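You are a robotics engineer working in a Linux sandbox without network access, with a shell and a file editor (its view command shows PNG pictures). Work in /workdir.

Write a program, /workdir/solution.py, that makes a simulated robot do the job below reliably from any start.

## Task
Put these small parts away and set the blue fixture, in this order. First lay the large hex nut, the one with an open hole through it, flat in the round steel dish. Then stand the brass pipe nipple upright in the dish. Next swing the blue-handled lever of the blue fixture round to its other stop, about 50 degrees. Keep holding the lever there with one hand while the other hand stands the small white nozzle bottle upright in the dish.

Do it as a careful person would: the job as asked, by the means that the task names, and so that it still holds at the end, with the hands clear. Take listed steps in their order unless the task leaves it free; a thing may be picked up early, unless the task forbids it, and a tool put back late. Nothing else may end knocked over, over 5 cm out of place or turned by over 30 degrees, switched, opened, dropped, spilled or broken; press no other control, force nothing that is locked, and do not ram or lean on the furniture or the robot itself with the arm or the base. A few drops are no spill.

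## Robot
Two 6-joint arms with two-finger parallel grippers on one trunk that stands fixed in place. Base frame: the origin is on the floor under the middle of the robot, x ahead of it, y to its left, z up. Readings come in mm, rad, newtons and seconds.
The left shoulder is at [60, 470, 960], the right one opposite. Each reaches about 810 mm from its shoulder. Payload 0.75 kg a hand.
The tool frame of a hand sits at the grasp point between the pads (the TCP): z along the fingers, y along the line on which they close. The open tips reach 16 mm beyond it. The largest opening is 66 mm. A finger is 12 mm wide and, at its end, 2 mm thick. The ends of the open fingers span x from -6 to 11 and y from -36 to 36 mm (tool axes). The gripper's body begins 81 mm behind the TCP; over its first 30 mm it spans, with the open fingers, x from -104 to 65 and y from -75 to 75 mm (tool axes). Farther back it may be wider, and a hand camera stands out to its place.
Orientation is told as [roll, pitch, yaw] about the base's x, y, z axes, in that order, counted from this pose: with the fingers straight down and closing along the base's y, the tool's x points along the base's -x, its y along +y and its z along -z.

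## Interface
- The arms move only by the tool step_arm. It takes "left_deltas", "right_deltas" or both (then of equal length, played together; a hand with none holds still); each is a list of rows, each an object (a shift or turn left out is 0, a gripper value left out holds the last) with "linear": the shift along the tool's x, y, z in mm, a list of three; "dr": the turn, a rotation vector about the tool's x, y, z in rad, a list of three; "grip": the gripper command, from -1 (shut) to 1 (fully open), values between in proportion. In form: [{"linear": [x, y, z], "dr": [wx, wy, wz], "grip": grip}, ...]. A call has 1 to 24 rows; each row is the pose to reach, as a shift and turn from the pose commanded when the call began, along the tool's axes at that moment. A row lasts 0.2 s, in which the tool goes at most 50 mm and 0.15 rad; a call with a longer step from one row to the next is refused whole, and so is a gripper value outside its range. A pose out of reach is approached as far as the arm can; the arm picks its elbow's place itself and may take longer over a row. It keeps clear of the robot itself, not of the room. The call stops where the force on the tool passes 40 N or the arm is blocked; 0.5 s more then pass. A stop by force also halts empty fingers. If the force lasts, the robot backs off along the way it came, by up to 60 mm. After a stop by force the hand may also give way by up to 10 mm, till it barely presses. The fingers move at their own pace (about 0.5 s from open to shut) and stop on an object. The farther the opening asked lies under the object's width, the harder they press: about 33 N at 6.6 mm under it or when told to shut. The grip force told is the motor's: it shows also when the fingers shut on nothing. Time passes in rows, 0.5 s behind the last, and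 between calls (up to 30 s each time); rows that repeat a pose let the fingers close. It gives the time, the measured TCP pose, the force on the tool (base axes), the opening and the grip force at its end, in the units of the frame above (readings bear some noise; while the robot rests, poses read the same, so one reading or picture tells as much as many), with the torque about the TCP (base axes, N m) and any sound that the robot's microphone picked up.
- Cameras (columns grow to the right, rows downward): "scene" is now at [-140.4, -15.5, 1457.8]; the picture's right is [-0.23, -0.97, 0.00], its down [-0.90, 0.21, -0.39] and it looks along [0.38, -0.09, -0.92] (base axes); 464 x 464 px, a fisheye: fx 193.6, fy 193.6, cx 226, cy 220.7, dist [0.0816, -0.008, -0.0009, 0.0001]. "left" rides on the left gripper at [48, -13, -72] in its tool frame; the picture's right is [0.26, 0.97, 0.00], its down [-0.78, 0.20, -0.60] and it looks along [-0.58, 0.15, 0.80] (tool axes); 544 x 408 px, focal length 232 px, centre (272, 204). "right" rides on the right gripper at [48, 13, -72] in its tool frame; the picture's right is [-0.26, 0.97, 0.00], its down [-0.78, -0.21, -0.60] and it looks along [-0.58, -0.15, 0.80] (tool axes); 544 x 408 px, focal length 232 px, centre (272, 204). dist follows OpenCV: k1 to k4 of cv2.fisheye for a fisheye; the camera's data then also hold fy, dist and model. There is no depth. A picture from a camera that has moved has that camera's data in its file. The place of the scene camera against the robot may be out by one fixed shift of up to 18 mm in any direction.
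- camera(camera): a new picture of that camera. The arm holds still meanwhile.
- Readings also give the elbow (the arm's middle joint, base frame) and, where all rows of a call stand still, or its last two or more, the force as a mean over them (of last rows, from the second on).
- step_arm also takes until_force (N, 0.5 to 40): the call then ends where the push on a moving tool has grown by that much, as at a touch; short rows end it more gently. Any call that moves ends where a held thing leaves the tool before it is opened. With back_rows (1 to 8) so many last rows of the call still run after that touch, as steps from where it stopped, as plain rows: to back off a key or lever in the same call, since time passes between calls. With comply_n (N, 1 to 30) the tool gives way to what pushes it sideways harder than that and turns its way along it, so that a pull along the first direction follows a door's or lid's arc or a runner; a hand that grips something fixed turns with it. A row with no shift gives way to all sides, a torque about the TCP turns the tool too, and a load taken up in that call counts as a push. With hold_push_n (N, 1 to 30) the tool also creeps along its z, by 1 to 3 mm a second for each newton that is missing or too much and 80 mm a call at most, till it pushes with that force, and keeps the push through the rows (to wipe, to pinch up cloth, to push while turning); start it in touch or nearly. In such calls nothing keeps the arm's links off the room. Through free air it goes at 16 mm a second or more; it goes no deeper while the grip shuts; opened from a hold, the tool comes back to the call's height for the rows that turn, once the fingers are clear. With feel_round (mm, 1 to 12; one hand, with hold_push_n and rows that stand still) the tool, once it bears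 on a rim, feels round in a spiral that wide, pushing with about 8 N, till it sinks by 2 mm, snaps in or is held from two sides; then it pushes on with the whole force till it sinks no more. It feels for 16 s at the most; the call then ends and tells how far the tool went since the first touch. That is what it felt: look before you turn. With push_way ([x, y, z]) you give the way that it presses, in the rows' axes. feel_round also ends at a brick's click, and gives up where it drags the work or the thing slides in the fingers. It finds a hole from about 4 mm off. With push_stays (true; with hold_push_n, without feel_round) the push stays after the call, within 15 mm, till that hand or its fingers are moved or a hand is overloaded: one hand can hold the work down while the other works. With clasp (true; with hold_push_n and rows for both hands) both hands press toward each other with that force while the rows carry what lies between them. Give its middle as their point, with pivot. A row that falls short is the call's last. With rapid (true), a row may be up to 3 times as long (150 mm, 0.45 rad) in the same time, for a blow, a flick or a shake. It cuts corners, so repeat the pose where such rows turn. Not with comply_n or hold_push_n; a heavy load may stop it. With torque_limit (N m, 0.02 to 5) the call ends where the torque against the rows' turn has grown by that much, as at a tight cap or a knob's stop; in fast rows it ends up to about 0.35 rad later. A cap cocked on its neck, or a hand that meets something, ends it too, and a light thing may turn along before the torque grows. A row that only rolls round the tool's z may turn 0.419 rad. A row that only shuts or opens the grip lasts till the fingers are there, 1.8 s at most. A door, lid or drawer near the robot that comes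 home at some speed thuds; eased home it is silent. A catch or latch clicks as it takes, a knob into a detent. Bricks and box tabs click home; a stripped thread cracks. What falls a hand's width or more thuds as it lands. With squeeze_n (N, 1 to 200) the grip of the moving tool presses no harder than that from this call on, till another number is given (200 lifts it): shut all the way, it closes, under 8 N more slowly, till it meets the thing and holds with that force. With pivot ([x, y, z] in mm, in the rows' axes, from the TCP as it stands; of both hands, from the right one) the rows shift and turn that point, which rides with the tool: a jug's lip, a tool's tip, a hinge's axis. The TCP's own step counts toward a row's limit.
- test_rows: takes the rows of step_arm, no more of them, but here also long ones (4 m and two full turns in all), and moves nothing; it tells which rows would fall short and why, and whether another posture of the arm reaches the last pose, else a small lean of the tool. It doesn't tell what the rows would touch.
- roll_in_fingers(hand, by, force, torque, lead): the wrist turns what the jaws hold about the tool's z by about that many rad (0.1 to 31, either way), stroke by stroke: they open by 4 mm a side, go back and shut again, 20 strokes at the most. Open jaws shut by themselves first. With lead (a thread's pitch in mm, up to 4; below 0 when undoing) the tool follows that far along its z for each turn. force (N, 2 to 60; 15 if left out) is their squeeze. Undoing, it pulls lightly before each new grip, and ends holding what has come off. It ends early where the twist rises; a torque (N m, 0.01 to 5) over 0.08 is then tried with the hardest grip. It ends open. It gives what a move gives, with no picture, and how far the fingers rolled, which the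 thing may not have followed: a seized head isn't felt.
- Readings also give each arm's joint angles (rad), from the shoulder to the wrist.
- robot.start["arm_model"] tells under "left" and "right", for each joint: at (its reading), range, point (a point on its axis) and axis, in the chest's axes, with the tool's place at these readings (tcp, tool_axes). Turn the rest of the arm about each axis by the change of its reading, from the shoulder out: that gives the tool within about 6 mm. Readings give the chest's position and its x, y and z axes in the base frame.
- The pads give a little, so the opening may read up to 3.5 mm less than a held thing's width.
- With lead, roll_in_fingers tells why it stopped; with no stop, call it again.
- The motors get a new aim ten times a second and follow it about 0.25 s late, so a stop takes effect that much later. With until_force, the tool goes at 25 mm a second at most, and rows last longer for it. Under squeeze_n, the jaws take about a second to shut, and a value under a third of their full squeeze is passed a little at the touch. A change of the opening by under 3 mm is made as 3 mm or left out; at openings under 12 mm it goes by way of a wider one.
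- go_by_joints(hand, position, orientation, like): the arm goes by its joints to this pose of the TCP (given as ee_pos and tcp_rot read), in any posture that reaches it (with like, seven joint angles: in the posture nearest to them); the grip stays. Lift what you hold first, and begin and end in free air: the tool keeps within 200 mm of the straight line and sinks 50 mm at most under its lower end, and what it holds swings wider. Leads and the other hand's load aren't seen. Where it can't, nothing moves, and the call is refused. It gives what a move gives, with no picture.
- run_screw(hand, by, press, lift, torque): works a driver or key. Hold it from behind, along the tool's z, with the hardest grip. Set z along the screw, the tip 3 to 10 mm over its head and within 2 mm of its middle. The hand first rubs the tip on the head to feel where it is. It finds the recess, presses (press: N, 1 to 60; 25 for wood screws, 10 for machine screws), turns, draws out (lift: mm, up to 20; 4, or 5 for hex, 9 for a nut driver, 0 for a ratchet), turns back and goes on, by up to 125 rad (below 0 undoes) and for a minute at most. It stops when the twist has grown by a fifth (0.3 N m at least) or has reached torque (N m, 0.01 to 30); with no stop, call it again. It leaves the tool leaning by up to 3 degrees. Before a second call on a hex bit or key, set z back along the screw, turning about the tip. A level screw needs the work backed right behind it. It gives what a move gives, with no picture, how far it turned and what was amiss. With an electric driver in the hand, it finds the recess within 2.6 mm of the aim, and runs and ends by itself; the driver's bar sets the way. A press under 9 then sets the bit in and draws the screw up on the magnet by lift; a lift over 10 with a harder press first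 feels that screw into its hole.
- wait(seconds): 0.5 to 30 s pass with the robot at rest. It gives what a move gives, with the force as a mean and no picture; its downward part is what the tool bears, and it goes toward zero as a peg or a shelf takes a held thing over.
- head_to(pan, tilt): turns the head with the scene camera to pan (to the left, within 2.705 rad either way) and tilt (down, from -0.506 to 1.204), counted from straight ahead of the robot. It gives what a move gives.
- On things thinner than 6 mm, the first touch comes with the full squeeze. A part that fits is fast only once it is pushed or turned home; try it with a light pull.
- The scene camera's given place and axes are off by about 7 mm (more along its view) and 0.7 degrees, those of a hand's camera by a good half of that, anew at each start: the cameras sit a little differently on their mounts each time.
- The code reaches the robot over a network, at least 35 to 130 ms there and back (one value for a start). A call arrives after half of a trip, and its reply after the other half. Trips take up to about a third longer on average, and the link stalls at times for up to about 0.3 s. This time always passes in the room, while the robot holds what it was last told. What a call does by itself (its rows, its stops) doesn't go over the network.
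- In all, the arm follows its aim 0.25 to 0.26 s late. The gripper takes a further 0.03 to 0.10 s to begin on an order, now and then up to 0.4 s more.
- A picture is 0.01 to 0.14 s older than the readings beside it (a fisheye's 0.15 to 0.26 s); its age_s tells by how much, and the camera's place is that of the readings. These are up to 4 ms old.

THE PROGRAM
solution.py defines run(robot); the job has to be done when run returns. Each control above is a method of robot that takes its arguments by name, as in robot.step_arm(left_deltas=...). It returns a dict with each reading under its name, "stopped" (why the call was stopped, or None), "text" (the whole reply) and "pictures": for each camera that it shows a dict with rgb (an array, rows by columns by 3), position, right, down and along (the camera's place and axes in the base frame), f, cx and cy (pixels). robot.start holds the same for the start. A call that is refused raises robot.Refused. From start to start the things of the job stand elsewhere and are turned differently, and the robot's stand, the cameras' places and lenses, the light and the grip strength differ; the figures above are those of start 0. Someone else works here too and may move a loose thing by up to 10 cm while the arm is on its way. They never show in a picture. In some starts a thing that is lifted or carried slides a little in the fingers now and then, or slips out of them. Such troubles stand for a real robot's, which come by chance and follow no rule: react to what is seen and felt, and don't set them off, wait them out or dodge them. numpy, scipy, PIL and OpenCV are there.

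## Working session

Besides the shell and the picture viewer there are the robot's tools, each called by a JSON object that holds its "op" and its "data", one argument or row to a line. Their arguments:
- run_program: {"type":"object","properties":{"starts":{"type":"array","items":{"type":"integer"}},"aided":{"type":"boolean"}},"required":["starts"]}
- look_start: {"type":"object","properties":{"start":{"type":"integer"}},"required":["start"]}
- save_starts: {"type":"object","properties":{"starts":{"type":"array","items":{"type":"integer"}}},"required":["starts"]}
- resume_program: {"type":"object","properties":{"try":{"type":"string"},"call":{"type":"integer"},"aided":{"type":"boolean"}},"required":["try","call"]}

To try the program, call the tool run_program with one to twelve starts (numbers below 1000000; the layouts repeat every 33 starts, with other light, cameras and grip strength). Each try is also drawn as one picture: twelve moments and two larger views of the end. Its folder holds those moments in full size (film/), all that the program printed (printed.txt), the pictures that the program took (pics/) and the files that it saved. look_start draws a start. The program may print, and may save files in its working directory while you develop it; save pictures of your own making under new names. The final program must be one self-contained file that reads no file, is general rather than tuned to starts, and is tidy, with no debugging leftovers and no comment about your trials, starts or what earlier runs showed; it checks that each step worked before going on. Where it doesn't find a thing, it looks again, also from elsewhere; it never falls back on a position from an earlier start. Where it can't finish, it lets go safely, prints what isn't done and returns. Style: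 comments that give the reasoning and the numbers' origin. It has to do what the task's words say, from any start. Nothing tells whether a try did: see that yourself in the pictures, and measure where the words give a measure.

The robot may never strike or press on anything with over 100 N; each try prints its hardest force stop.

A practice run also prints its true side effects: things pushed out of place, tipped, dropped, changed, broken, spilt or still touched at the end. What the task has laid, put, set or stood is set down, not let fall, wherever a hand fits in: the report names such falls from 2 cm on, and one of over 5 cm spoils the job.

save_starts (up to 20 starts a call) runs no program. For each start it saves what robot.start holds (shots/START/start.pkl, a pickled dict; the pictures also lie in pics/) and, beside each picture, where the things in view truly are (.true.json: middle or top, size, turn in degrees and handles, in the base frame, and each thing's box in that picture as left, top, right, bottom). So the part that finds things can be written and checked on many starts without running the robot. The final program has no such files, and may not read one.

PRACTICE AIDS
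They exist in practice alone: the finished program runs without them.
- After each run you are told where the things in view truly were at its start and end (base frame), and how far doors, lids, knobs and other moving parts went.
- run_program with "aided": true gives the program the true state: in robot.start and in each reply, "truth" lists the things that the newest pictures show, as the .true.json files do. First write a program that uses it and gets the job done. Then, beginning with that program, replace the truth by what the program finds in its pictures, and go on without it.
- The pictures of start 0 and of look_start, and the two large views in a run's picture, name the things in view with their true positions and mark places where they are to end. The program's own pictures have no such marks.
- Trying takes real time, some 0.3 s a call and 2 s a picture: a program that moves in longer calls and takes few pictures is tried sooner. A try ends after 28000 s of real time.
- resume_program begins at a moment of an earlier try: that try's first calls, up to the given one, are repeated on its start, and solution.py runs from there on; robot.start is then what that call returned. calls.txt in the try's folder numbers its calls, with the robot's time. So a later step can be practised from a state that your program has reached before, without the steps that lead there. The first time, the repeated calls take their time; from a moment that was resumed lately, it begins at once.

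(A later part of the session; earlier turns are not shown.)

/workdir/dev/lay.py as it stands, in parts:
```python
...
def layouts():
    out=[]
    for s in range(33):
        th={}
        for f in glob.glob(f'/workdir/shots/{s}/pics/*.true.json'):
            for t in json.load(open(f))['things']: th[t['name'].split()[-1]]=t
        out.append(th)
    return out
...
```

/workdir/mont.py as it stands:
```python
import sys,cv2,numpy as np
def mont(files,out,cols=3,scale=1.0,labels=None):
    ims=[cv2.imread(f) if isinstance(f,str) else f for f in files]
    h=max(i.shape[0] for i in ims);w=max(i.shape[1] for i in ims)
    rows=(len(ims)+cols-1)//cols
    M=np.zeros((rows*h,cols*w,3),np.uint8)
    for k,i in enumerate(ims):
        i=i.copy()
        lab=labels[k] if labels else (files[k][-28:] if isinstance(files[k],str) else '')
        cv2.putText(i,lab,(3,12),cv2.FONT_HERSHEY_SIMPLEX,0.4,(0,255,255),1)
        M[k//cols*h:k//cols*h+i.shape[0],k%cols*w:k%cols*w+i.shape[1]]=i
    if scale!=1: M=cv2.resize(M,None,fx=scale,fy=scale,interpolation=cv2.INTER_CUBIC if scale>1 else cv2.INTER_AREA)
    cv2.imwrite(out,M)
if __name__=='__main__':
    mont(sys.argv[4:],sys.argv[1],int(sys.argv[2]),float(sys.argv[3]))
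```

```bash
cd /workdir; cat src/p5_arm.py; cat dev/rec.py; cat dev/ld.py; cat dev/c1.py; cat dev/e5.py
```

```text
# --------------------------------------------------------------------------------------
# Moving an arm. Poses are true ones; the calibration and the joints' friction are allowed for.
# --------------------------------------------------------------------------------------

FAST, CARRY, SLOW = 32.0, 20.0, 6.0  # mm a row of 0.2 s
MM_PER_RAD = 350.0  # weighs turns against shifts, so a fast row turns by 0.09 rad at most


def spread_out(poses, step):
    """Poses along the straight legs between the given ones, at most a step apart."""
    poses = np.array(poses, float)
    path = [poses[:1]]
    for a, b in zip(poses, poses[1:]):
        count = int(np.ceil(max(length((b - a)[:3]), MM_PER_RAD * length((b - a)[3:]), 1e-6) / step))
        path.append(a + (b - a) * np.linspace(0, 1, count + 1)[1:, None])
    return np.concatenate(path)


class Arm:
    def __init__(self, robot, side):
        self.robot, self.side = robot, side
        self.calibration = Calibration(side)
        self.take(robot.start)
        self.command = self.reading.copy()
        self.lead = np.zeros(6)  # command minus reading, midway between a joint's two ways of moving

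    def take(self, reply):
        self.reading = np.array(reply[self.side + "_joint angles"])[[0, 1, 3, 4, 5, 6]] * JOINT_SIGN[self.side]
        self.opening = reply[self.side + "_width"]

    @property
    def joints(self):
        return self.reading + self.calibration.offsets(self.reading)

    @property
    def pose(self):
        return as_pose(*forward(self.side, self.joints)[:2])

    def look(self, calibrate=True):
        picture = self.robot.camera(camera=self.side)["pictures"][self.side]
        view = View(picture, self.calibration, self.opening)
        if calibrate:
            self.calibration.add(view)
        return view

    def friction(self, q):
        """How far each joint trails its command while it moves; the shoulder's grows with its load."""
        band = np.tile([0.003, 0.0, 0.008, 0.006, 0.005, 0.006], (len(q), 1))
        band[:, 1] = 0.010 + 0.011 * length((forward(self.side, q)[3] - SHOULDER[self.side])[:, :2]) / 550
        return band

    def follow(self, poses, step, grip=None, touching=False):
        """Goes through the poses in straight legs. False if the robot stopped the move."""
        path = spread_out([self.pose, *poses], step)
        if step > SLOW:  # the last row is split, so that the arm does not swing past its aim
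            path = np.r_[path[:-1], path[-2] + (path[-1] - path[-2]) * np.array([[0.55], [0.85], [1.0]])]
        q = inverse(self.side, path[:, :3], tool_axes(path))
        q -= self.calibration.offsets(q)
        q += (self.reading - q[0]) * np.linspace(1, 0, len(q))[:, None]
        band = self.friction(q)
        # Each joint is commanded ahead by its friction, in the way in which it is to move.
        way = np.clip((self.command - self.reading - self.lead) / band[0], -1, 1)
        turned_at, commands = q[0], []
        for target, width in zip(q[1:], band[1:]):
            moves = np.abs(target - turned_at) > 0.0015
            way = np.where(moves, np.sign(target - turned_at), way)
            turned_at = np.where(moves, target, turned_at)
            commands.append(target + self.lead + way * width)
        before = self.reading
        if not self.send(commands, grip):
            return False
        if not touching:  # a push against something would be mistaken for the arm's own weight
            trail = self.command - self.reading
            moved = (np.abs(way) == 1) & (np.abs(self.reading - before) > 0.003)
            self.lead = np.where(moved, trail - way * band[-1], np.clip(self.lead, trail - band[-1], trail + band[-1]))
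        return True

    def send(self, commands, grip=None):
        """Plays joint commands as step_arm rows."""
        queue = []
        for a, b in zip([self.command, *commands], commands):
            (p, axes, _, _), (p_next, axes_next, _, _) = forward(self.side, a), forward(self.side, b)
            angle = Rotation.from_matrix(axes.T @ axes_next).magnitude()
            count = int(max(length(p_next - p) / 44, angle / 0.11)) + 1  # within a row's 50 mm and 0.15 rad
            queue += [a + (b - a) * (k + 1) / count for k in range(count)]
        for start in range(0, len(queue), 24):
            chunk = np.array(queue[start:start + 24])
            origin, axes, _, _ = forward(self.side, self.command)
            tcps, aims, _, _ = forward(self.side, chunk)
            turns = Rotation.from_matrix(axes.T @ aims).as_rotvec()
            rows = [{"linear": shift.tolist(), "dr": dr.tolist()} for shift, dr in zip((tcps - origin) @ axes, turns)]
            if grip is not None:
                rows[0]["grip"] = float(np.clip(2 * grip / FULL_OPENING - 1, -1, 1))
            reply = self.robot.step_arm(**{self.side + "_deltas": rows})
            self.take(reply)
            self.command = chunk[-1]
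            if reply["stopped"]:  # the robot has dropped the old command
                self.command, self.lead = self.reading.copy(), np.zeros(6)
                return False
        return True

    def settle(self, pose, within=1.2):
        """Corrects what friction has left of the way to a pose."""
        for _ in range(3):
            if length((self.pose - pose)[:3]) < within:
                break
            if not self.follow([pose], SLOW):
                return False
        return length((self.pose - pose)[:3]) < within + 3

    def grip(self, opening):
        """Opens or shuts to a width, and waits till the fingers are there."""
        return self.send([self.command] * 3, opening)



# ---- development only: records every call
import pickle as _pickle
class _Rec:
    def __init__(s,robot):
        s._r=robot; s.start=robot.start; s.Refused=robot.Refused; s.log=[('start',None,s._cl(robot.start))]; s.truth={}
        s._t(robot.start)
    def _t(s,r):
        for t in r.get('truth') or []: s.truth[t['name']]=t
    def _cl(s,r):
        o={k:v for k,v in dict(r).items() if k!='pictures'}
        o['pictures']={c:dict(p) for c,p in (r.get('pictures') or {}).items()}
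        return o
    def note(s,*a): s.log.append(('note',a,{'pictures':{}}))
    def __getattr__(s,n):
        f=getattr(s._r,n)
        def g(**k):
            r=f(**k); s.log.append((n,k,s._cl(r))); s._t(r)
            if r.get('stopped'): print('STOP call',len(s.log)-1,r['stopped'])
            return r
        return g
_run=run
def run(robot):
    global REC
    REC=_Rec(robot)
    try: _run(REC)
    finally: _pickle.dump(REC.log,open('log.pkl','wb'))
import pickle,time,sys,glob,os
sys.path.insert(0,'/workdir')
from mont import mont
exec(''.join(open(f).read() for f in sorted(glob.glob('/workdir/src/p[1-6]*.py'))))
np.set_printoptions(precision=1,suppress=True,linewidth=200)
def load(run,cal=True):
    log=pickle.load(open(f'/workdir/runs/{run}/log.pkl','rb'))
    C={h:Calibration(h) for h in ('left','right')}; V={'left':[],'right':[],'scene':[]}; T={}; last=None
    for i,e in enumerate(log):
        n,k,r=e[:3]
        if 'left_width' in r: last=r
        for t in r.get('truth') or []: T[t['name']]=t
        if n=='camera':
            for h,p in r['pictures'].items():
                v=View(p,C.get(h),last[h+'_width'] if h in C else 66); v.truth=dict(T); v.call=i; V[h].append(v)
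    for h in C:
        if h=='right': C[h].bench_guess=C['left'].bench; C[h].spread[10]=3
        if V[h]:
            C[h].find_mount([v for v in V[h] if v.opening>65][:4])
            for v in V[h]:
                if cal and v.opening>44: C[h].add(v)
            for v in V[h]: v.update()
    return C,V,T
def canvas(v,s=1,gamma=0.7):
    im=(255*(v.rgb[...,::-1]/255.)**gamma).astype(np.uint8)
    return cv2.resize(im,None,fx=s,fy=s,interpolation=cv2.INTER_CUBIC)
def line(im,v,X,col=(0,255,0)):
    X=np.array(X,float); s=im.shape[1]/v.size[0]
    X=np.concatenate([a+(b-a)*np.linspace(0,1,6)[:,None] for a,b in zip(X,X[1:])])
    if (((X-v.place)@v.axes)[:,2]<10).any(): return
    u=(v.project(X)+.5)*s-.5
    cv2.polylines(im,[np.round(u*8).astype(np.int32)],False,col,1,cv2.LINE_AA,3)
def circ(c,r,n=36,ph=0): return np.array(c,float)+r*heading(np.linspace(0,2*np.pi,n+1)+ph)
def box(im,v,lo,hi,o=(0,0,0),yaw=0,col=(0,255,0)):
    c=np.array([[lo[0],lo[1]],[hi[0],lo[1]],[hi[0],hi[1]],[lo[0],hi[1]],[lo[0],lo[1]]],float)
    f=lambda X:np.array(X)@turn(2,yaw).T+o
    for z in (lo[2],hi[2]): line(im,v,f(np.c_[c,np.full(5,z)]),col)
    for p in c[:4]: line(im,v,f([[*p,lo[2]],[*p,hi[2]]]),col)
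def tri(obs):
    A=np.zeros((3,3));b=np.zeros(3)
    for v,uv in obs:
        d=v.axes@np.r_[(np.array(uv)-v.centre)/v.focal,1]; d/=length(d); M=np.eye(3)-np.outer(d,d); A+=M; b+=M@v.place
    X=np.linalg.solve(A,b); return X,np.array([length(v.project(X)-uv) for v,uv in obs])
def draw(im,v,shape,place,col=(0,255,0),n=150):
    s=im.shape[1]/v.size[0]
    p,d=shape.outline(place,v.place,n); u=(v.project(place[:3]+p@body_axes(place).T)+.5)*s-.5
    for x,y in u:
        if abs(x)<1e4 and abs(y)<1e4: cv2.circle(im,(int(x*8),int(y*8)),6,col,-1,cv2.LINE_AA,3)
def crop(v,shape,place,size=270,txt='',zoom=0.75):
    uv=v.project(place[:3]); h=max(231/((place[:3]-v.place)@v.axes[:,2])*max(shape.radius*2.4,shape.height)*zoom,8); s=size/(2*h)
    M=np.array([[s,0,size/2-s*uv[0]],[0,s,size/2-s*uv[1]]])
    im=cv2.warpAffine(canvas(v),M,(size,size),flags=cv2.INTER_CUBIC)
    p,d=shape.outline(place,v.place,150); u=(v.project(place[:3]+p@body_axes(place).T)-uv)*s+size/2
    for x,y in u:
        if abs(x)<1e4 and abs(y)<1e4: cv2.circle(im,(int(x*8),int(y*8)),7,(0,255,0),-1,cv2.LINE_AA,3)
    cv2.putText(im,txt,(3,size-6),0,0.4,(0,255,255)); return im
def tr(v,key):
    t=[t for n,t in v.truth.items() if key in n]
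    return t[0] if t else None
_cache={}
def cload(run):
    f=f'/workdir/dev/cache_{run}.pkl'
    if os.path.exists(f): return pickle.load(open(f,'rb'))
    r=load(run); pickle.dump(r,open(f,'wb')); return r
exec(open('/workdir/dev/ld.py').read())
D={r:cload(r) for r in ('004_start0','004_start11','004_start22','005_start12','005_start1','005_start18')}
G=Grid((260,-100),(920,700),2.0)
ims=[]
for run,(C,V,T) in D.items():
    best=np.full(G.shape,9.,np.float32); b=C['left'].bench
    for v in V['left'][:14:2] if len(V['left'])>6 else V['left']:
        im=smooth(v.log,0.8)
        top,valid=v.from_above(im,G,b+6)
        valid&=length(G.points(0)[...,:2]-v.place[:2])<2.6*(v.place[2]-b)
        top=smooth(top,1.0)
        k=np.ones((9,9),np.uint8)
        rng=cv2.dilate(np.where(valid,top,-9).astype(np.float32),k)-cv2.erode(np.where(valid,top,19).astype(np.float32),k)
        ok=cv2.erode(valid.astype(np.uint8),k)>0
        best=np.where(ok,np.minimum(best,rng),best)
    im=cv2.applyColorMap((np.clip(best/1.0,0,1)*255).astype(np.uint8),cv2.COLORMAP_JET); im[best>8]=0
    dy=T['hammer']['centre'][1]-30
    for n,c in [(n,t['centre']) for n,t in V['left'][0].truth.items()]+[('plug',[654,441+dy,0])]:
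        u=G.cell(np.array(c,float)); cv2.putText(im,n.split()[-1][:4],(int(u[0])+8,int(u[1])),0,0.35,(255,255,255))
    ims.append(cv2.resize(im,None,fx=1.5,fy=1.5))
mont(ims,'v/a.png',3)
def run(robot):
    np.set_printoptions(precision=1,suppress=True)
    L,R=Arm(robot,'left'),Arm(robot,'right')
    T=lambda n:[t for k,t in robot.truth.items() if n in k][0]
    def go(a,p):
        p=np.array(p,float); a.follow([p],FAST); return a.look()
    if L.pose[0]>340: L.follow([[300,L.pose[1],1115,0,0]],FAST)
    V=[go(L,p) for p in ([270,390,1100,-0.5,0.1],[300,280,1090,-0.5,0.25],[390,270,1060,-0.2,0.55],[400,370,1040,0.1,0.8],[400,420,1050,0.55,1.1],[480,290,1060,0.9,1.1],[520,290,1040,0.3,0.7])]
    L.calibration.find_mount(V); L.calibration.solve()
    go(L,[330,300,1090,-0.6,0.3])
    V=[go(R,p) for p in ([480,-300,1120,-0.6,0.0],[540,-270,1090,1.0,0.2],[570,-210,1060,1.0,0.25],[560,-290,1070,0.6,0.15])]
    R.calibration.find_mount(V); R.calibration.solve()
    t=T('swing'); pv=np.array(t['pivot']); a0=bearing(np.array(t['handles'][0])-pv)
    go(R,np.r_[pv+30*heading(a0)+[0,0,190],a0,0]); go(R,np.r_[pv+90*heading(a0)+[0,0,130],a0,0]);go(R,np.r_[pv+115*heading(a0)+[0,0,60],a0,0.1])
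    for a in (L,R): print([len(m[1]) for m in a.calibration.matches],a.calibration.unknowns[:6]*57.3,a.calibration.bench)
```

View /workdir/start0/pics/000_scene.png

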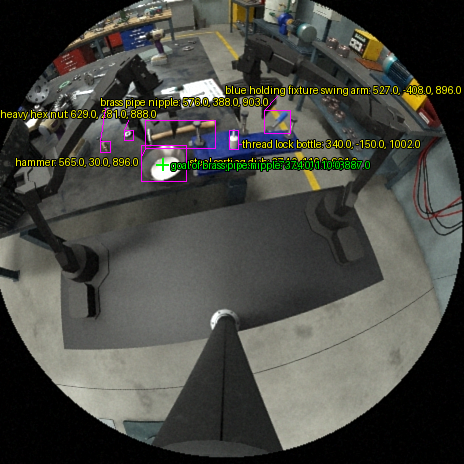

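```bash
cd /workdir; cat dev/lay.py; cat dev/e4.py; cat dev/b2.py dev/b3.py; python3 -c "
exec(open('dev/lay.py').read())
L=layouts()
print(type(L))
import json
for k in (list(L.items())[:1] if isinstance(L,dict) else L[:1]): print(k)
"; ls runs/006_start0 runs/006_start0/film; cat mont.py
```

```text
import json,glob,pickle,numpy as np
def layouts():
    out=[]
    for s in range(33):
        th={}
        for f in glob.glob(f'/workdir/shots/{s}/pics/*.true.json'):
            for t in json.load(open(f))['things']: th[t['name'].split()[-1]]=t
        out.append(th)
    return out
if __name__=='__main__':
    for s,th in enumerate(layouts()):
        o=np.array(th['bottle']['centre'][:2])-[340,-150]; plug=np.array([654,441])+o; dr=np.array([604,551])+o
        g=lambda n:np.array(th[n]['centre'][:2]) if n in th else np.array([np.nan]*2)
        d=lambda a,b:np.linalg.norm(a-b).round()
        print(s,o,'dish',g('dish'),'nut',g('nut'),'nip',g('nipple'),'plug-nut/nip',d(plug,g('nut')),d(plug,g('nipple')),'nut-nip',d(g('nut'),g('nipple')),'drv',d(dr,g('nut')),d(dr,g('nipple')),'dish-',d(g('dish'),g('nut')),d(g('dish'),g('nipple')))
def run(robot):
    np.set_printoptions(precision=1,suppress=True)
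    L,R=Arm(robot,'left'),Arm(robot,'right')
    robot.head_to(pan=0.0,tilt=0.7)
    T=lambda n:[t for k,t in robot.truth.items() if n in k][0]
    def last(): return robot.log[-1][2]
    def go(a,p,step=FAST):
        p=np.array(p,float); a.follow([p],step); return a.look()
    def rep(tag,a):
        r=[e[2] for e in robot.log if 'left_width' in e[2]][-1]
        print(tag,a.pose[:3],a.pose[3:]*57.3,'w',r[a.side+'_width'],'F',r[a.side+'_gripper_force'],r[a.side+'_force'],'t',r['t'])
    V=[go(L,p) for p in ([270,390,1100,-0.5,0.1],[300,280,1090,-0.5,0.25],[390,270,1060,-0.2,0.55],[400,370,1040,0.0,0.8])]
    L.calibration.find_mount(V); L.calibration.solve()
    b=L.calibration.bench; print('bench',b)
    d=np.array(T('dish')['centre'])
    def pickplace(name,h,tilt,spot,phase,w):
        for k,back in enumerate((110,60)):
            t=T(name); c=np.array(t['centre']); c[2]=b+h
            base=bearing(c-SHOULDER['left']); yaw=base+wrap(np.radians(t['yaw'])+phase-base,np.pi/3)
            g=np.r_[c,yaw,tilt]
            go(L,g+[0,0,back,0,0])
        t=T(name); g[:2]=t['centre'][:2]
        L.grip(w+22)
        L.follow([g+[0,0,25,0,0]],CARRY); L.settle(g+[0,0,25,0,0]); L.look(False)
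        L.follow([g],SLOW); rep('down',L); L.settle(g); rep('settled',L); print(g); L.look(False)
        L.grip(0); rep('shut',L); L.look(False); print(T(name))
        L.follow([g+[0,0,60,0,0]],CARRY); rep('lift',L); L.look(False); print(T(name))
        d=np.array(T('dish')['centre']); p=np.r_[d[:2]+spot,b+h+5,bearing(d-SHOULDER['left']),tilt]
        L.follow([p+[0,0,55,0,0]],CARRY); rep('over',L); L.look(False); print(T(name))
        for dz in (10,4,2,0,-2,-4,-6):
            L.follow([p+[0,0,dz,0,0]],SLOW,touching=dz<3); rep('set %d'%dz,L)
        L.look(False); print(T(name))
        L.grip(w+12); rep('open',L)
        L.follow([p+[0,0,60,0,0]],CARRY); L.grip(66); L.look(); print(T(name))
    pickplace('nut',20,0.3,[25,15],0,30)
    L.follow([[400,300,1040,-0.2,0.3]],FAST)
    pickplace('nipple',27,0.15,[0,-28],0,27)
    go(L,[300,200,1090,-0.8,0.3])
    V=[go(R,p) for p in ([430,-340,1100,0.1,0.1],[520,-270,1080,1.2,0.2],[560,-240,1040,1.0,0.25],[540,-300,1060,0.7,0.15])]
    R.calibration.find_mount(V); R.calibration.solve()
    print(R.calibration.unknowns[:6]*57.3,R.calibration.bench,[len(m[1]) for m in R.calibration.matches])
    t=T('swing'); pv=np.array(t['pivot']); a0=bearing(np.array(t['handles'][0])-pv)
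    lp=lambda a,dz=0:np.r_[pv+120*heading(a)+[0,0,3+dz],a,0.15]
    go(R,lp(a0,150)); go(R,lp(a0,70)); R.grip(50); R.follow([lp(a0)],CARRY); R.settle(lp(a0)); rep('at lever',R); R.look(False)
    R.grip(0); rep('shut',R)
    for deg in (10,20,30,40,46,50,53,56):
        a=bearing(R.pose[:3]-pv)
        R.follow([lp(x) for x in np.linspace(a,a0+np.radians(deg),3)[1:]],SLOW,touching=True); rep('lever %d'%deg,R); R.look(False); print(T('swing')['now'], np.degrees(bearing(R.pose[:3]-pv)-a0))
    R.grip(50); robot.wait(seconds=2); R.look(False); print('released',T('swing')['now'])
    R.follow([lp(a0+0.87,100)],CARRY); R.grip(66); R.look(False); print('released',T('swing')['now'])
import sys,pickle,numpy as np
np.set_printoptions(precision=1,suppress=True,linewidth=200)
log=pickle.load(open(f'/workdir/runs/{sys.argv[1]}/log.pkl','rb'))
h=sys.argv[2]; a,b=int(sys.argv[3]),int(sys.argv[4])
for i,(n,k,r) in list(enumerate(log))[a:b]:
    if n=='note': print(i,'note',k); continue
    tr={t['name'].split()[-1]:t['centre'] for t in r.get('truth') or [] if t['name'].split()[-1] in('nut','dish','nipple','bottle')}
    if h+'_ee_pos' in r:
        rows=(k or {}).get(h+'_deltas')
        print(i,n,len(rows) if rows else '',np.array(rows[-1]['linear']) if rows else '',r['t'],r[h+'_ee_pos'],r[h+'_tcp_rot'],r[h+'_width'],r[h+'_force'],(r.get('stopped') or '')[:60])
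    else: print(i,n,k,tr)
exec(open('/workdir/dev/ld.py').read())
log=pickle.load(open(f'/workdir/runs/{sys.argv[1]}/log.pkl','rb'))
ims=[];lab=[]
for i in map(int,sys.argv[3:]):
    p=list(log[i][2]['pictures'].values())[0]
    ims.append((255*(p['rgb'][...,::-1]/255.)**0.7).astype(np.uint8)); lab.append(str(i))
mont(ims,'v/a.png',int(sys.argv[2]),1.0,lab)
0 [0. 0.] dish [374. 110.] nut [629. 281.] nip [576. 388.] plug-nut/nip 162.0 94.0 nut-nip 119.0 drv 271.0 165.0 dish- 307.0 344.0
1 [  0. -50.] dish [361.  27.] nut [559. 392.] nip [666. 267.] plug-nut/nip 95.0 125.0 nut-nip 165.0 drv 118.0 242.0 dish- 415.0 388.0
2 [ 0. 50.] dish [385. 279.] nut [682. 413.] nip [550. 393.] plug-nut/nip 83.0 143.0 nut-nip 134.0 drv 204.0 215.0 dish- 326.0 201.0
3 [  0. -50.] dish [361. 181.] nut [668. 322.] nip [667. 262.] plug-nut/nip 70.0 130.0 nut-nip 60.0 drv 190.0 247.0 dish- 338.0 317.0
4 [  0. 100.] dish [391. 417.] nut [539. 354.] nip [676. 434.] plug-nut/nip 220.0 109.0 nut-nip 159.0 drv 304.0 229.0 dish- 161.0 286.0
5 [ 0. 50.] dish [369. 350.] nut [521. 286.] nip [nan nan] plug-nut/nip 244.0 nan nut-nip nan drv 326.0 nan dish- 165.0 nan
6 [ 0. 50.] dish [406. 365.] nut [nan nan] nip [747. 334.] plug-nut/nip nan 182.0 nut-nip nan drv nan 303.0 dish- nan 342.0
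7 [  0. -50.] dish [359.  91.] nut [525. 343.] nip [726. 346.] plug-nut/nip 138.0 85.0 nut-nip 201.0 drv 177.0 197.0 dish- 302.0 447.0
8 [  0. -50.] dish [351. 220.] nut [508. 270.] nip [750. 387.] plug-nut/nip 190.0 96.0 nut-nip 269.0 drv 250.0 185.0 dish- 165.0 433.0
9 [ 0. 50.] dish [377. 272.] nut [640. 375.] nip [558. 461.] plug-nut/nip 117.0 101.0 nut-nip 119.0 drv 229.0 147.0 dish- 282.0 262.0
10 [ 0. 50.] dish [365. 242.] nut [515. 305.] nip [574. 461.] plug-nut/nip 232.0 85.0 nut-nip 167.0 drv 309.0 143.0 dish- 163.0 303.0
11 [0. 0.] dish [365. 101.] nut [563. 384.] nip [741. 315.] plug-nut/nip 107.0 153.0 nut-nip 191.0 drv 172.0 273.0 dish- 345.0 433.0
12 [  0. -50.] dish [473. 253.] nut [706. 205.] nip [774. 453.] plug-nut/nip 193.0 135.0 nut-nip 257.0 drv 313.0 177.0 dish- 238.0 361.0
13 [  0. 100.] dish [377. 177.] nut [543. 348.] nip [797. 445.] plug-nut/nip 223.0 172.0 nut-nip 272.0 drv 309.0 282.0 dish- 238.0 498.0
14 [ 0. 50.] dish [360. 310.] nut [540. 458.] nip [708. 492.] plug-nut/nip 119.0 54.0 nut-nip 171.0 drv 157.0 151.0 dish- 233.0 393.0
15 [  0. -50.] dish [441. 264.] nut [604. 381.] nip [nan nan] plug-nut/nip 51.0 nan nut-nip nan drv 120.0 nan dish- 201.0 nan
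16 [  0. -50.] dish [456. 269.] nut [657. 206.] nip [733. 391.] plug-nut/nip 185.0 79.0 nut-nip 200.0 drv 300.0 170.0 dish- 211.0 303.0
17 [ 0. 50.] dish [419. 373.] nut [nan nan] nip [809. 433.] plug-nut/nip nan 165.0 nut-nip nan drv nan 265.0 dish- nan 395.0
18 [  0. 100.] dish [370. 336.] nut [605. 490.] nip [749. 574.] plug-nut/nip 71.0 101.0 nut-nip 167.0 drv 161.0 164.0 dish- 281.0 448.0
19 [0. 0.] dish [368. 111.] nut [725. 334.] nip [712. 400.] plug-nut/nip 128.0 71.0 nut-nip 67.0 drv 248.0 186.0 dish- 421.0 449.0
20 [  0. 100.] dish [370. 396.] nut [697. 437.] nip [624. 455.] plug-nut/nip 113.0 91.0 nut-nip 75.0 drv 233.0 197.0 dish- 330.0 261.0
21 [ 0. 50.] dish [366. 215.] nut [506. 461.] nip [739. 357.] plug-nut/nip 151.0 159.0 nut-nip 255.0 drv 171.0 279.0 dish- 283.0 399.0
22 [ 0. 50.] dish [385. 311.] nut [553. 343.] nip [718. 357.] plug-nut/nip 179.0 148.0 nut-nip 166.0 drv 263.0 269.0 dish- 171.0 336.0
23 [50. 50.] dish [455. 208.] nut [620. 423.] nip [691. 347.] plug-nut/nip 108.0 145.0 nut-nip 104.0 drv 181.0 257.0 dish- 271.0 274.0
24 [0. 0.] dish [366. 139.] nut [636. 318.] nip [539. 400.] plug-nut/nip 124.0 122.0 nut-nip 127.0 drv 235.0 164.0 dish- 324.0 313.0
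25 [ 0. 50.] dish [362. 170.] nut [nan nan] nip [nan nan] plug-nut/nip nan nan nut-nip nan drv nan nan dish- nan nan
26 [0. 0.] dish [373. 253.] nut [619. 300.] nip [547. 377.] plug-nut/nip 145.0 125.0 nut-nip 105.0 drv 251.0 183.0 dish- 250.0 214.0
27 [  0. 100.] dish [373. 206.] nut [610. 473.] nip [711. 512.] plug-nut/nip 81.0 64.0 nut-nip 108.0 drv 178.0 175.0 dish- 357.0 456.0
28 [  0. -50.] dish [375. 116.] nut [647. 339.] nip [750. 402.] plug-nut/nip 52.0 97.0 nut-nip 121.0 drv 168.0 176.0 dish- 352.0 472.0
29 [  0. 100.] dish [354. 263.] nut [564. 405.] nip [631. 393.] plug-nut/nip 163.0 150.0 nut-nip 68.0 drv 249.0 259.0 dish- 254.0 306.0
30 [ 0. 50.] dish [461. 371.] nut [654. 360.] nip [754. 431.] plug-nut/nip 131.0 117.0 nut-nip 123.0 drv 246.0 227.0 dish- 193.0 299.0
31 [0. 0.] dish [371. 206.] nut [475. 366.] nip [819. 389.] plug-nut/nip 194.0 173.0 nut-nip 345.0 drv 226.0 269.0 dish- 191.0 484.0
32 [  0. 100.] dish [367. 210.] nut [631. 465.] nip [551. 420.] plug-nut/nip 79.0 159.0 nut-nip 92.0 drv 188.0 237.0 dish- 367.0 279.0
<class 'list'>
{'nut': {'name': 'heavy hex nut', 'centre': [629.0, 281.0, 888.0], 'size': [34.0, 34.0, 17.0], 'yaw': -23.0, 'tilt': 0, 'foot_top_z': [880.0, 897.0], 'box': [323, 288, 341, 304]}, 'dish': {'name': 'steel sorting dish', 'centre': [374.0, 110.0, 901.0], 'size': [170.0, 166.0, 42.0], 'yaw': -120.0, 'tilt': 0, 'foot_top_z': [880.0, 922.0], 'box': [228, 122, 354, 233]}, 'nipple': {'name': 'brass pipe nipple', 'centre': [576.0, 388.0, 903.0], 'size': [31.0, 27.0, 46.0], 'yaw': -74.0, 'tilt': 0, 'foot_top_z': [880.0, 926.0]}, 'arm': {'name': 'blue holding fixture swing arm', 'centre': [527.0, -408.0, 896.0], 'handles': [[555.0, -439.0, 896.0]], 'moves': 'turns', 'axis': [0.0, 0.0, 1.0], 'pivot': [475.0, -350.0, 896.0], 'now':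 0.0, 'shut_open': [0.0, 50.0]}, 'bottle': {'name': 'thread lock bottle', 'centre': [340.0, -150.0, 1002.0], 'size': [28.0, 28.0, 75.0], 'yaw': 90.0, 'tilt': 0, 'foot_top_z': [965.0, 1040.0], 'box': [0, 108, 67, 151]}, 'hammer': {'name': 'hammer', 'centre': [565.0, 30.0, 896.0], 'size': [310.0, 106.0, 31.0], 'yaw': 94.0, 'tilt': 0, 'foot_top_z': [880.0, 911.0], 'handles': [[570.0, -40.0, 893.0]], 'box': [164, 241, 303, 290]}}
runs/006_start0:
calls.txt
film
film.png
log.pkl
pics
printed.txt
solution.py

runs/006_start0/film:
00_0s.png
01_12s.png
02_24s.png
03_40s.png
04_53s.png
05_65s.png
06_76s.png
07_86s.png
08_99s.png
09_121s.png
10_134s.png
11_145s.png
import sys,cv2,numpy as np
def mont(files,out,cols=3,scale=1.0,labels=None):
    ims=[cv2.imread(f) if isinstance(f,str) else f for f in files]
    h=max(i.shape[0] for i in ims);w=max(i.shape[1] for i in ims)
    rows=(len(ims)+cols-1)//cols
    M=np.zeros((rows*h,cols*w,3),np.uint8)
    for k,i in enumerate(ims):
        i=i.copy()
        lab=labels[k] if labels else (files[k][-28:] if isinstance(files[k],str) else '')
        cv2.putText(i,lab,(3,12),cv2.FONT_HERSHEY_SIMPLEX,0.4,(0,255,255),1)
        M[k//cols*h:k//cols*h+i.shape[0],k%cols*w:k%cols*w+i.shape[1]]=i
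    if scale!=1: M=cv2.resize(M,None,fx=scale,fy=scale,interpolation=cv2.INTER_CUBIC if scale>1 else cv2.INTER_AREA)
    cv2.imwrite(out,M)
if __name__=='__main__':
    mont(sys.argv[4:],sys.argv[1],int(sys.argv[2]),float(sys.argv[3]))
```

View /workdir/runs/006_start0/film.png

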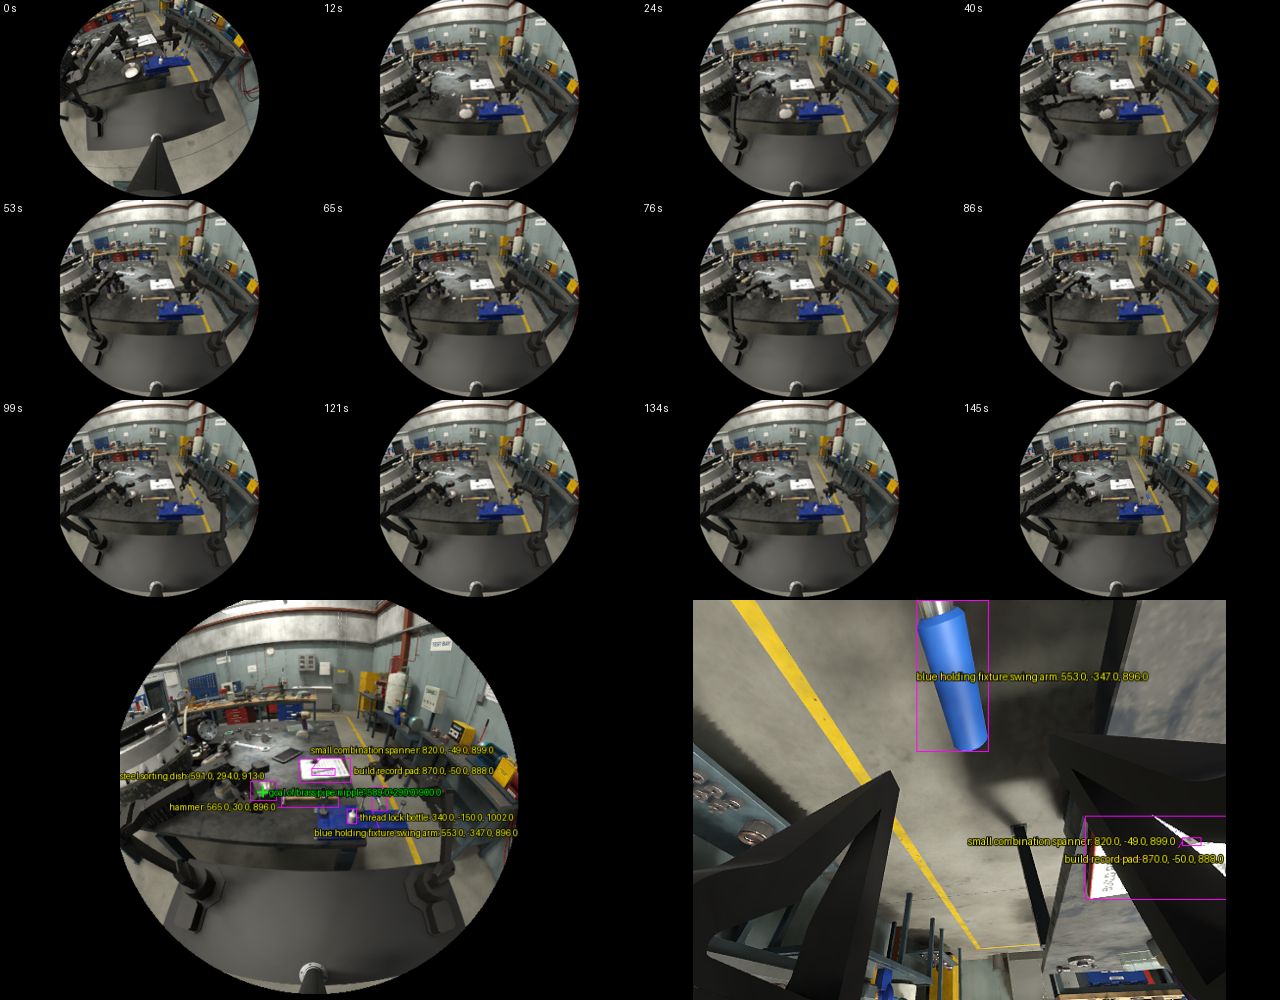

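```bash
cd /workdir; cat runs/006_start0/printed.txt | head -80
```

```text
bench 877.4291732638756
down [632.1 278.9 912. ] [-23.   19.1] w 51.9 F 0.0 [12.3, -3.8, 20.0] t 23.8
settled [630.5 278.8 911.1] [-23.2  18.5] w 52.2 F 0.3 [-10.1, 2.1, 31.6] t 27.5
[629.  281.  897.4  -0.4   0.3]
shut [629.3 277.5 901.8] [-24.8  17.7] w 0.0 F 25.1 [-19.1, 3.3, 21.4] t 29.0
{'name': 'heavy hex nut', 'centre': [628.0, 292.0, 888.0], 'size': [34.0, 34.0, 17.0], 'yaw': -12.0, 'tilt': 0, 'foot_top_z': [880.0, 897.0]}
lift [623.4 286.1 922.2] [-23.6  12.7] w 0.0 F 25.8 [-22.3, 6.3, -5.4] t 30.8
{'name': 'heavy hex nut', 'centre': [623.0, 298.0, 888.0], 'size': [34.0, 34.0, 17.0], 'yaw': -10.0, 'tilt': 0, 'foot_top_z': [880.0, 897.0]}
over [401.7 126.8 942.7] [-49.2  15.8] w 0.0 F 26.0 [14.8, -13.9, -0.5] t 34.8
{'name': 'heavy hex nut', 'centre': [566.0, 262.0, 888.0], 'size': [34.0, 34.0, 17.0], 'yaw': 7.0, 'tilt': 0, 'foot_top_z': [880.0, 897.0]}
set 10 [396.2 122.3 915.5] [-49.4  17.4] w 0.0 F 25.6 [0.9, -1.6, 6.8] t 36.8
set 4 [400.7 126.7 904.9] [-48.6  17.1] w 0.0 F 26.3 [0.9, -1.3, 6.5] t 37.8
set 2 [397.8 124.5 903.6] [-49.1  17. ] w 0.0 F 26.0 [2.0, -1.6, 4.5] t 38.6
set 0 [397.9 123.1 903.4] [-49.3  17.4] w 0.0 F 25.7 [1.3, -1.5, 6.0] t 39.5
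set -2 [398.4 124.1 901.7] [-49.2  17.4] w 0.0 F 26.1 [1.1, -1.4, 6.5] t 40.3
set -4 [398.7 123.8 899.5] [-49.2  17.5] w 0.0 F 25.8 [0.8, -2.4, 7.8] t 41.1
set -6 [398.4 124.1 898.9] [-49.2  17.4] w 0.0 F 25.7 [-1.6, 0.2, 7.7] t 42.0
{'name': 'heavy hex nut', 'centre': [566.0, 262.0, 888.0], 'size': [34.0, 34.0, 17.0], 'yaw': 7.0, 'tilt': 0, 'foot_top_z': [880.0, 897.0]}
open [398.5 123.2 899.2] [-49.   17.7] w 41.5 F 0.0 [-1.3, -0.4, 9.7] t 43.7
{'name': 'heavy hex nut', 'centre': [566.0, 262.0, 888.0], 'size': [34.0, 34.0, 17.0], 'yaw': 7.0, 'tilt': 0, 'foot_top_z': [880.0, 897.0]}
STOP call 51 stopped in row 3 (left hand): the force on the tool passed its limit at 40 N (the readings are from after the stop); the commanded pose is now the measured one
STOP call 53 stopped in row 7 (left hand): the force on the tool passed its limit at 41 N (the readings are from after the stop); the commanded pose is now the measured one
down [582.7 386.1 945. ] [-14.  13.] w 49.0 F 0.0 [0.2, -0.1, 2.1] t 65.2
STOP call 55 stopped in row 4 (left hand): the force on the tool passed its limit at 40 N (the readings are from after the stop); the commanded pose is now the measured one
settled [584.7 387.1 945.1] [-13.9  13.8] w 49.0 F 0.2 [0.9, -0.6, 2.8] t 68.5
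[576.  388.  904.4  -0.2   0.1]
shut [585.  388.3 945.6] [-13.7  14. ] w 0.0 F 29.5 [6.9, -0.8, 3.3] t 70.0
{'name': 'brass pipe nipple', 'centre': [585.0, 387.0, 903.0], 'size': [31.0, 27.0, 46.0], 'yaw': -73.0, 'tilt': 1, 'foot_top_z': [880.0, 926.0]}
lift [576.  389.  959.8] [-13.9   7.9] w 0.0 F 28.8 [-21.8, 3.9, -6.0] t 71.6
{'name': 'brass pipe nipple', 'centre': [585.0, 387.0, 903.0], 'size': [31.0, 27.0, 46.0], 'yaw': -73.0, 'tilt': 0, 'foot_top_z': [880.0, 926.0]}
over [579.4 319.3 963.2] [-13.1   8.3] w 0.0 F 29.1 [-15.0, 5.2, -2.8] t 73.6
{'name': 'brass pipe nipple', 'centre': [585.0, 387.0, 903.0], 'size': [31.0, 27.0, 46.0], 'yaw': -73.0, 'tilt': 0, 'foot_top_z': [880.0, 926.0]}
set 10 [579.3 314.5 919.3] [-14.2   8.8] w 0.0 F 29.6 [2.0, -1.5, 3.8] t 76.0
set 4 [581.5 322.8 913.1] [-12.8   8.9] w 0.0 F 29.3 [-1.1, -0.9, 4.3] t 77.0
set 2 [578.7 319.8 908. ] [-13.3   7.9] w 0.0 F 29.6 [-19.3, 6.7, -2.5] t 77.8
set 0 [580.4 318.4 908.3] [-12.9   8.5] w 0.0 F 29.3 [19.3, -4.9, -2.0] t 78.7
set -2 [580.4 318.7 908.3] [-12.8   8.5] w 0.0 F 30.1 [15.0, -4.9, -2.1] t 79.5
set -4 [579.9 318.5 906.3] [-13.4   8.5] w 0.0 F 29.2 [22.8, -6.5, -1.3] t 80.3
set -6 [580.1 319.  907.3] [-13.4   8.6] w 0.0 F 29.4 [15.9, -5.4, -0.7] t 81.2
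{'name': 'brass pipe nipple', 'centre': [585.0, 387.0, 903.0], 'size': [31.0, 27.0, 46.0], 'yaw': -73.0, 'tilt': 0, 'foot_top_z': [880.0, 926.0]}
open [580.3 318.4 907.1] [-13.3   8.7] w 38.9 F 0.0 [19.8, -5.7, 0.7] t 82.7
{'name': 'brass pipe nipple', 'centre': [585.0, 393.0, 903.0], 'size': [31.0, 27.0, 46.0], 'yaw': -74.0, 'tilt': 0, 'foot_top_z': [880.0, 926.0]}
[-0.  -0.1  0.4 -1.   0.8 -2.8] 877.175367064116 [165, 72, 94]
at lever [ 555.2 -439.9  899.3] [-47.9   8.6] w 49.9 F 0.1 [-1.0, -0.2, -7.9] t 113.2
shut [ 554.7 -441.7  900.8] [-48.1   8.4] w 27.3 F 33.3 [-12.8, -2.3, -10.3] t 114.8
lever 10 [ 567.9 -427.3  899.6] [-39.   8.] w 27.3 F 32.9 [-25.1, -6.0, 0.5] t 117.7
10.8 8.288686731720352
lever 20 [ 578.7 -409.8  899.5] [-29.   8.] w 27.3 F 32.7 [-24.5, -5.4, 2.2] t 120.8
20.8 18.077766485012933
lever 30 [ 587.1 -391.1  899.2] [-19.2   7.9] w 27.3 F 32.6 [-27.5, -7.7, 0.7] t 124.2
30.4 27.91919696379256
lever 40 [ 591.7 -371.   899.4] [-9.3  7.7] w 27.0 F 32.1 [-29.4, -8.5, 1.0] t 127.6
40.2 37.85980301103119
lever 46 [ 593.  -358.6  899.2] [-3.2  7.7] w 27.0 F 32.1 [-15.3, -5.7, 7.4] t 130.2
45.8 43.89879818746504
lever 50 [ 592.9 -350.2  898.7] [0.8 7.6] w 27.0 F 32.2 [-31.3, -10.3, 1.8] t 132.3
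49.6 47.971966530785004
STOP call 106 stopped in row 5 (right hand): the force on the tool passed its limit at 40 N (the readings are from after the stop); the commanded pose is now the measured one
lever 53 [ 593.6 -350.   899.6] [2.1 7.3] w 27.0 F 32.5 [-0.5, 0.8, 1.6] t 134.2
50.0 48.0430433747478
lever 56 [ 593.9 -349.4  898.7] [4.2 7.7] w 27.0 F 32.0 [-34.4, -14.8, 5.7] t 136.6
50.0 48.35060669560336
released 50.0
released 50.0
```

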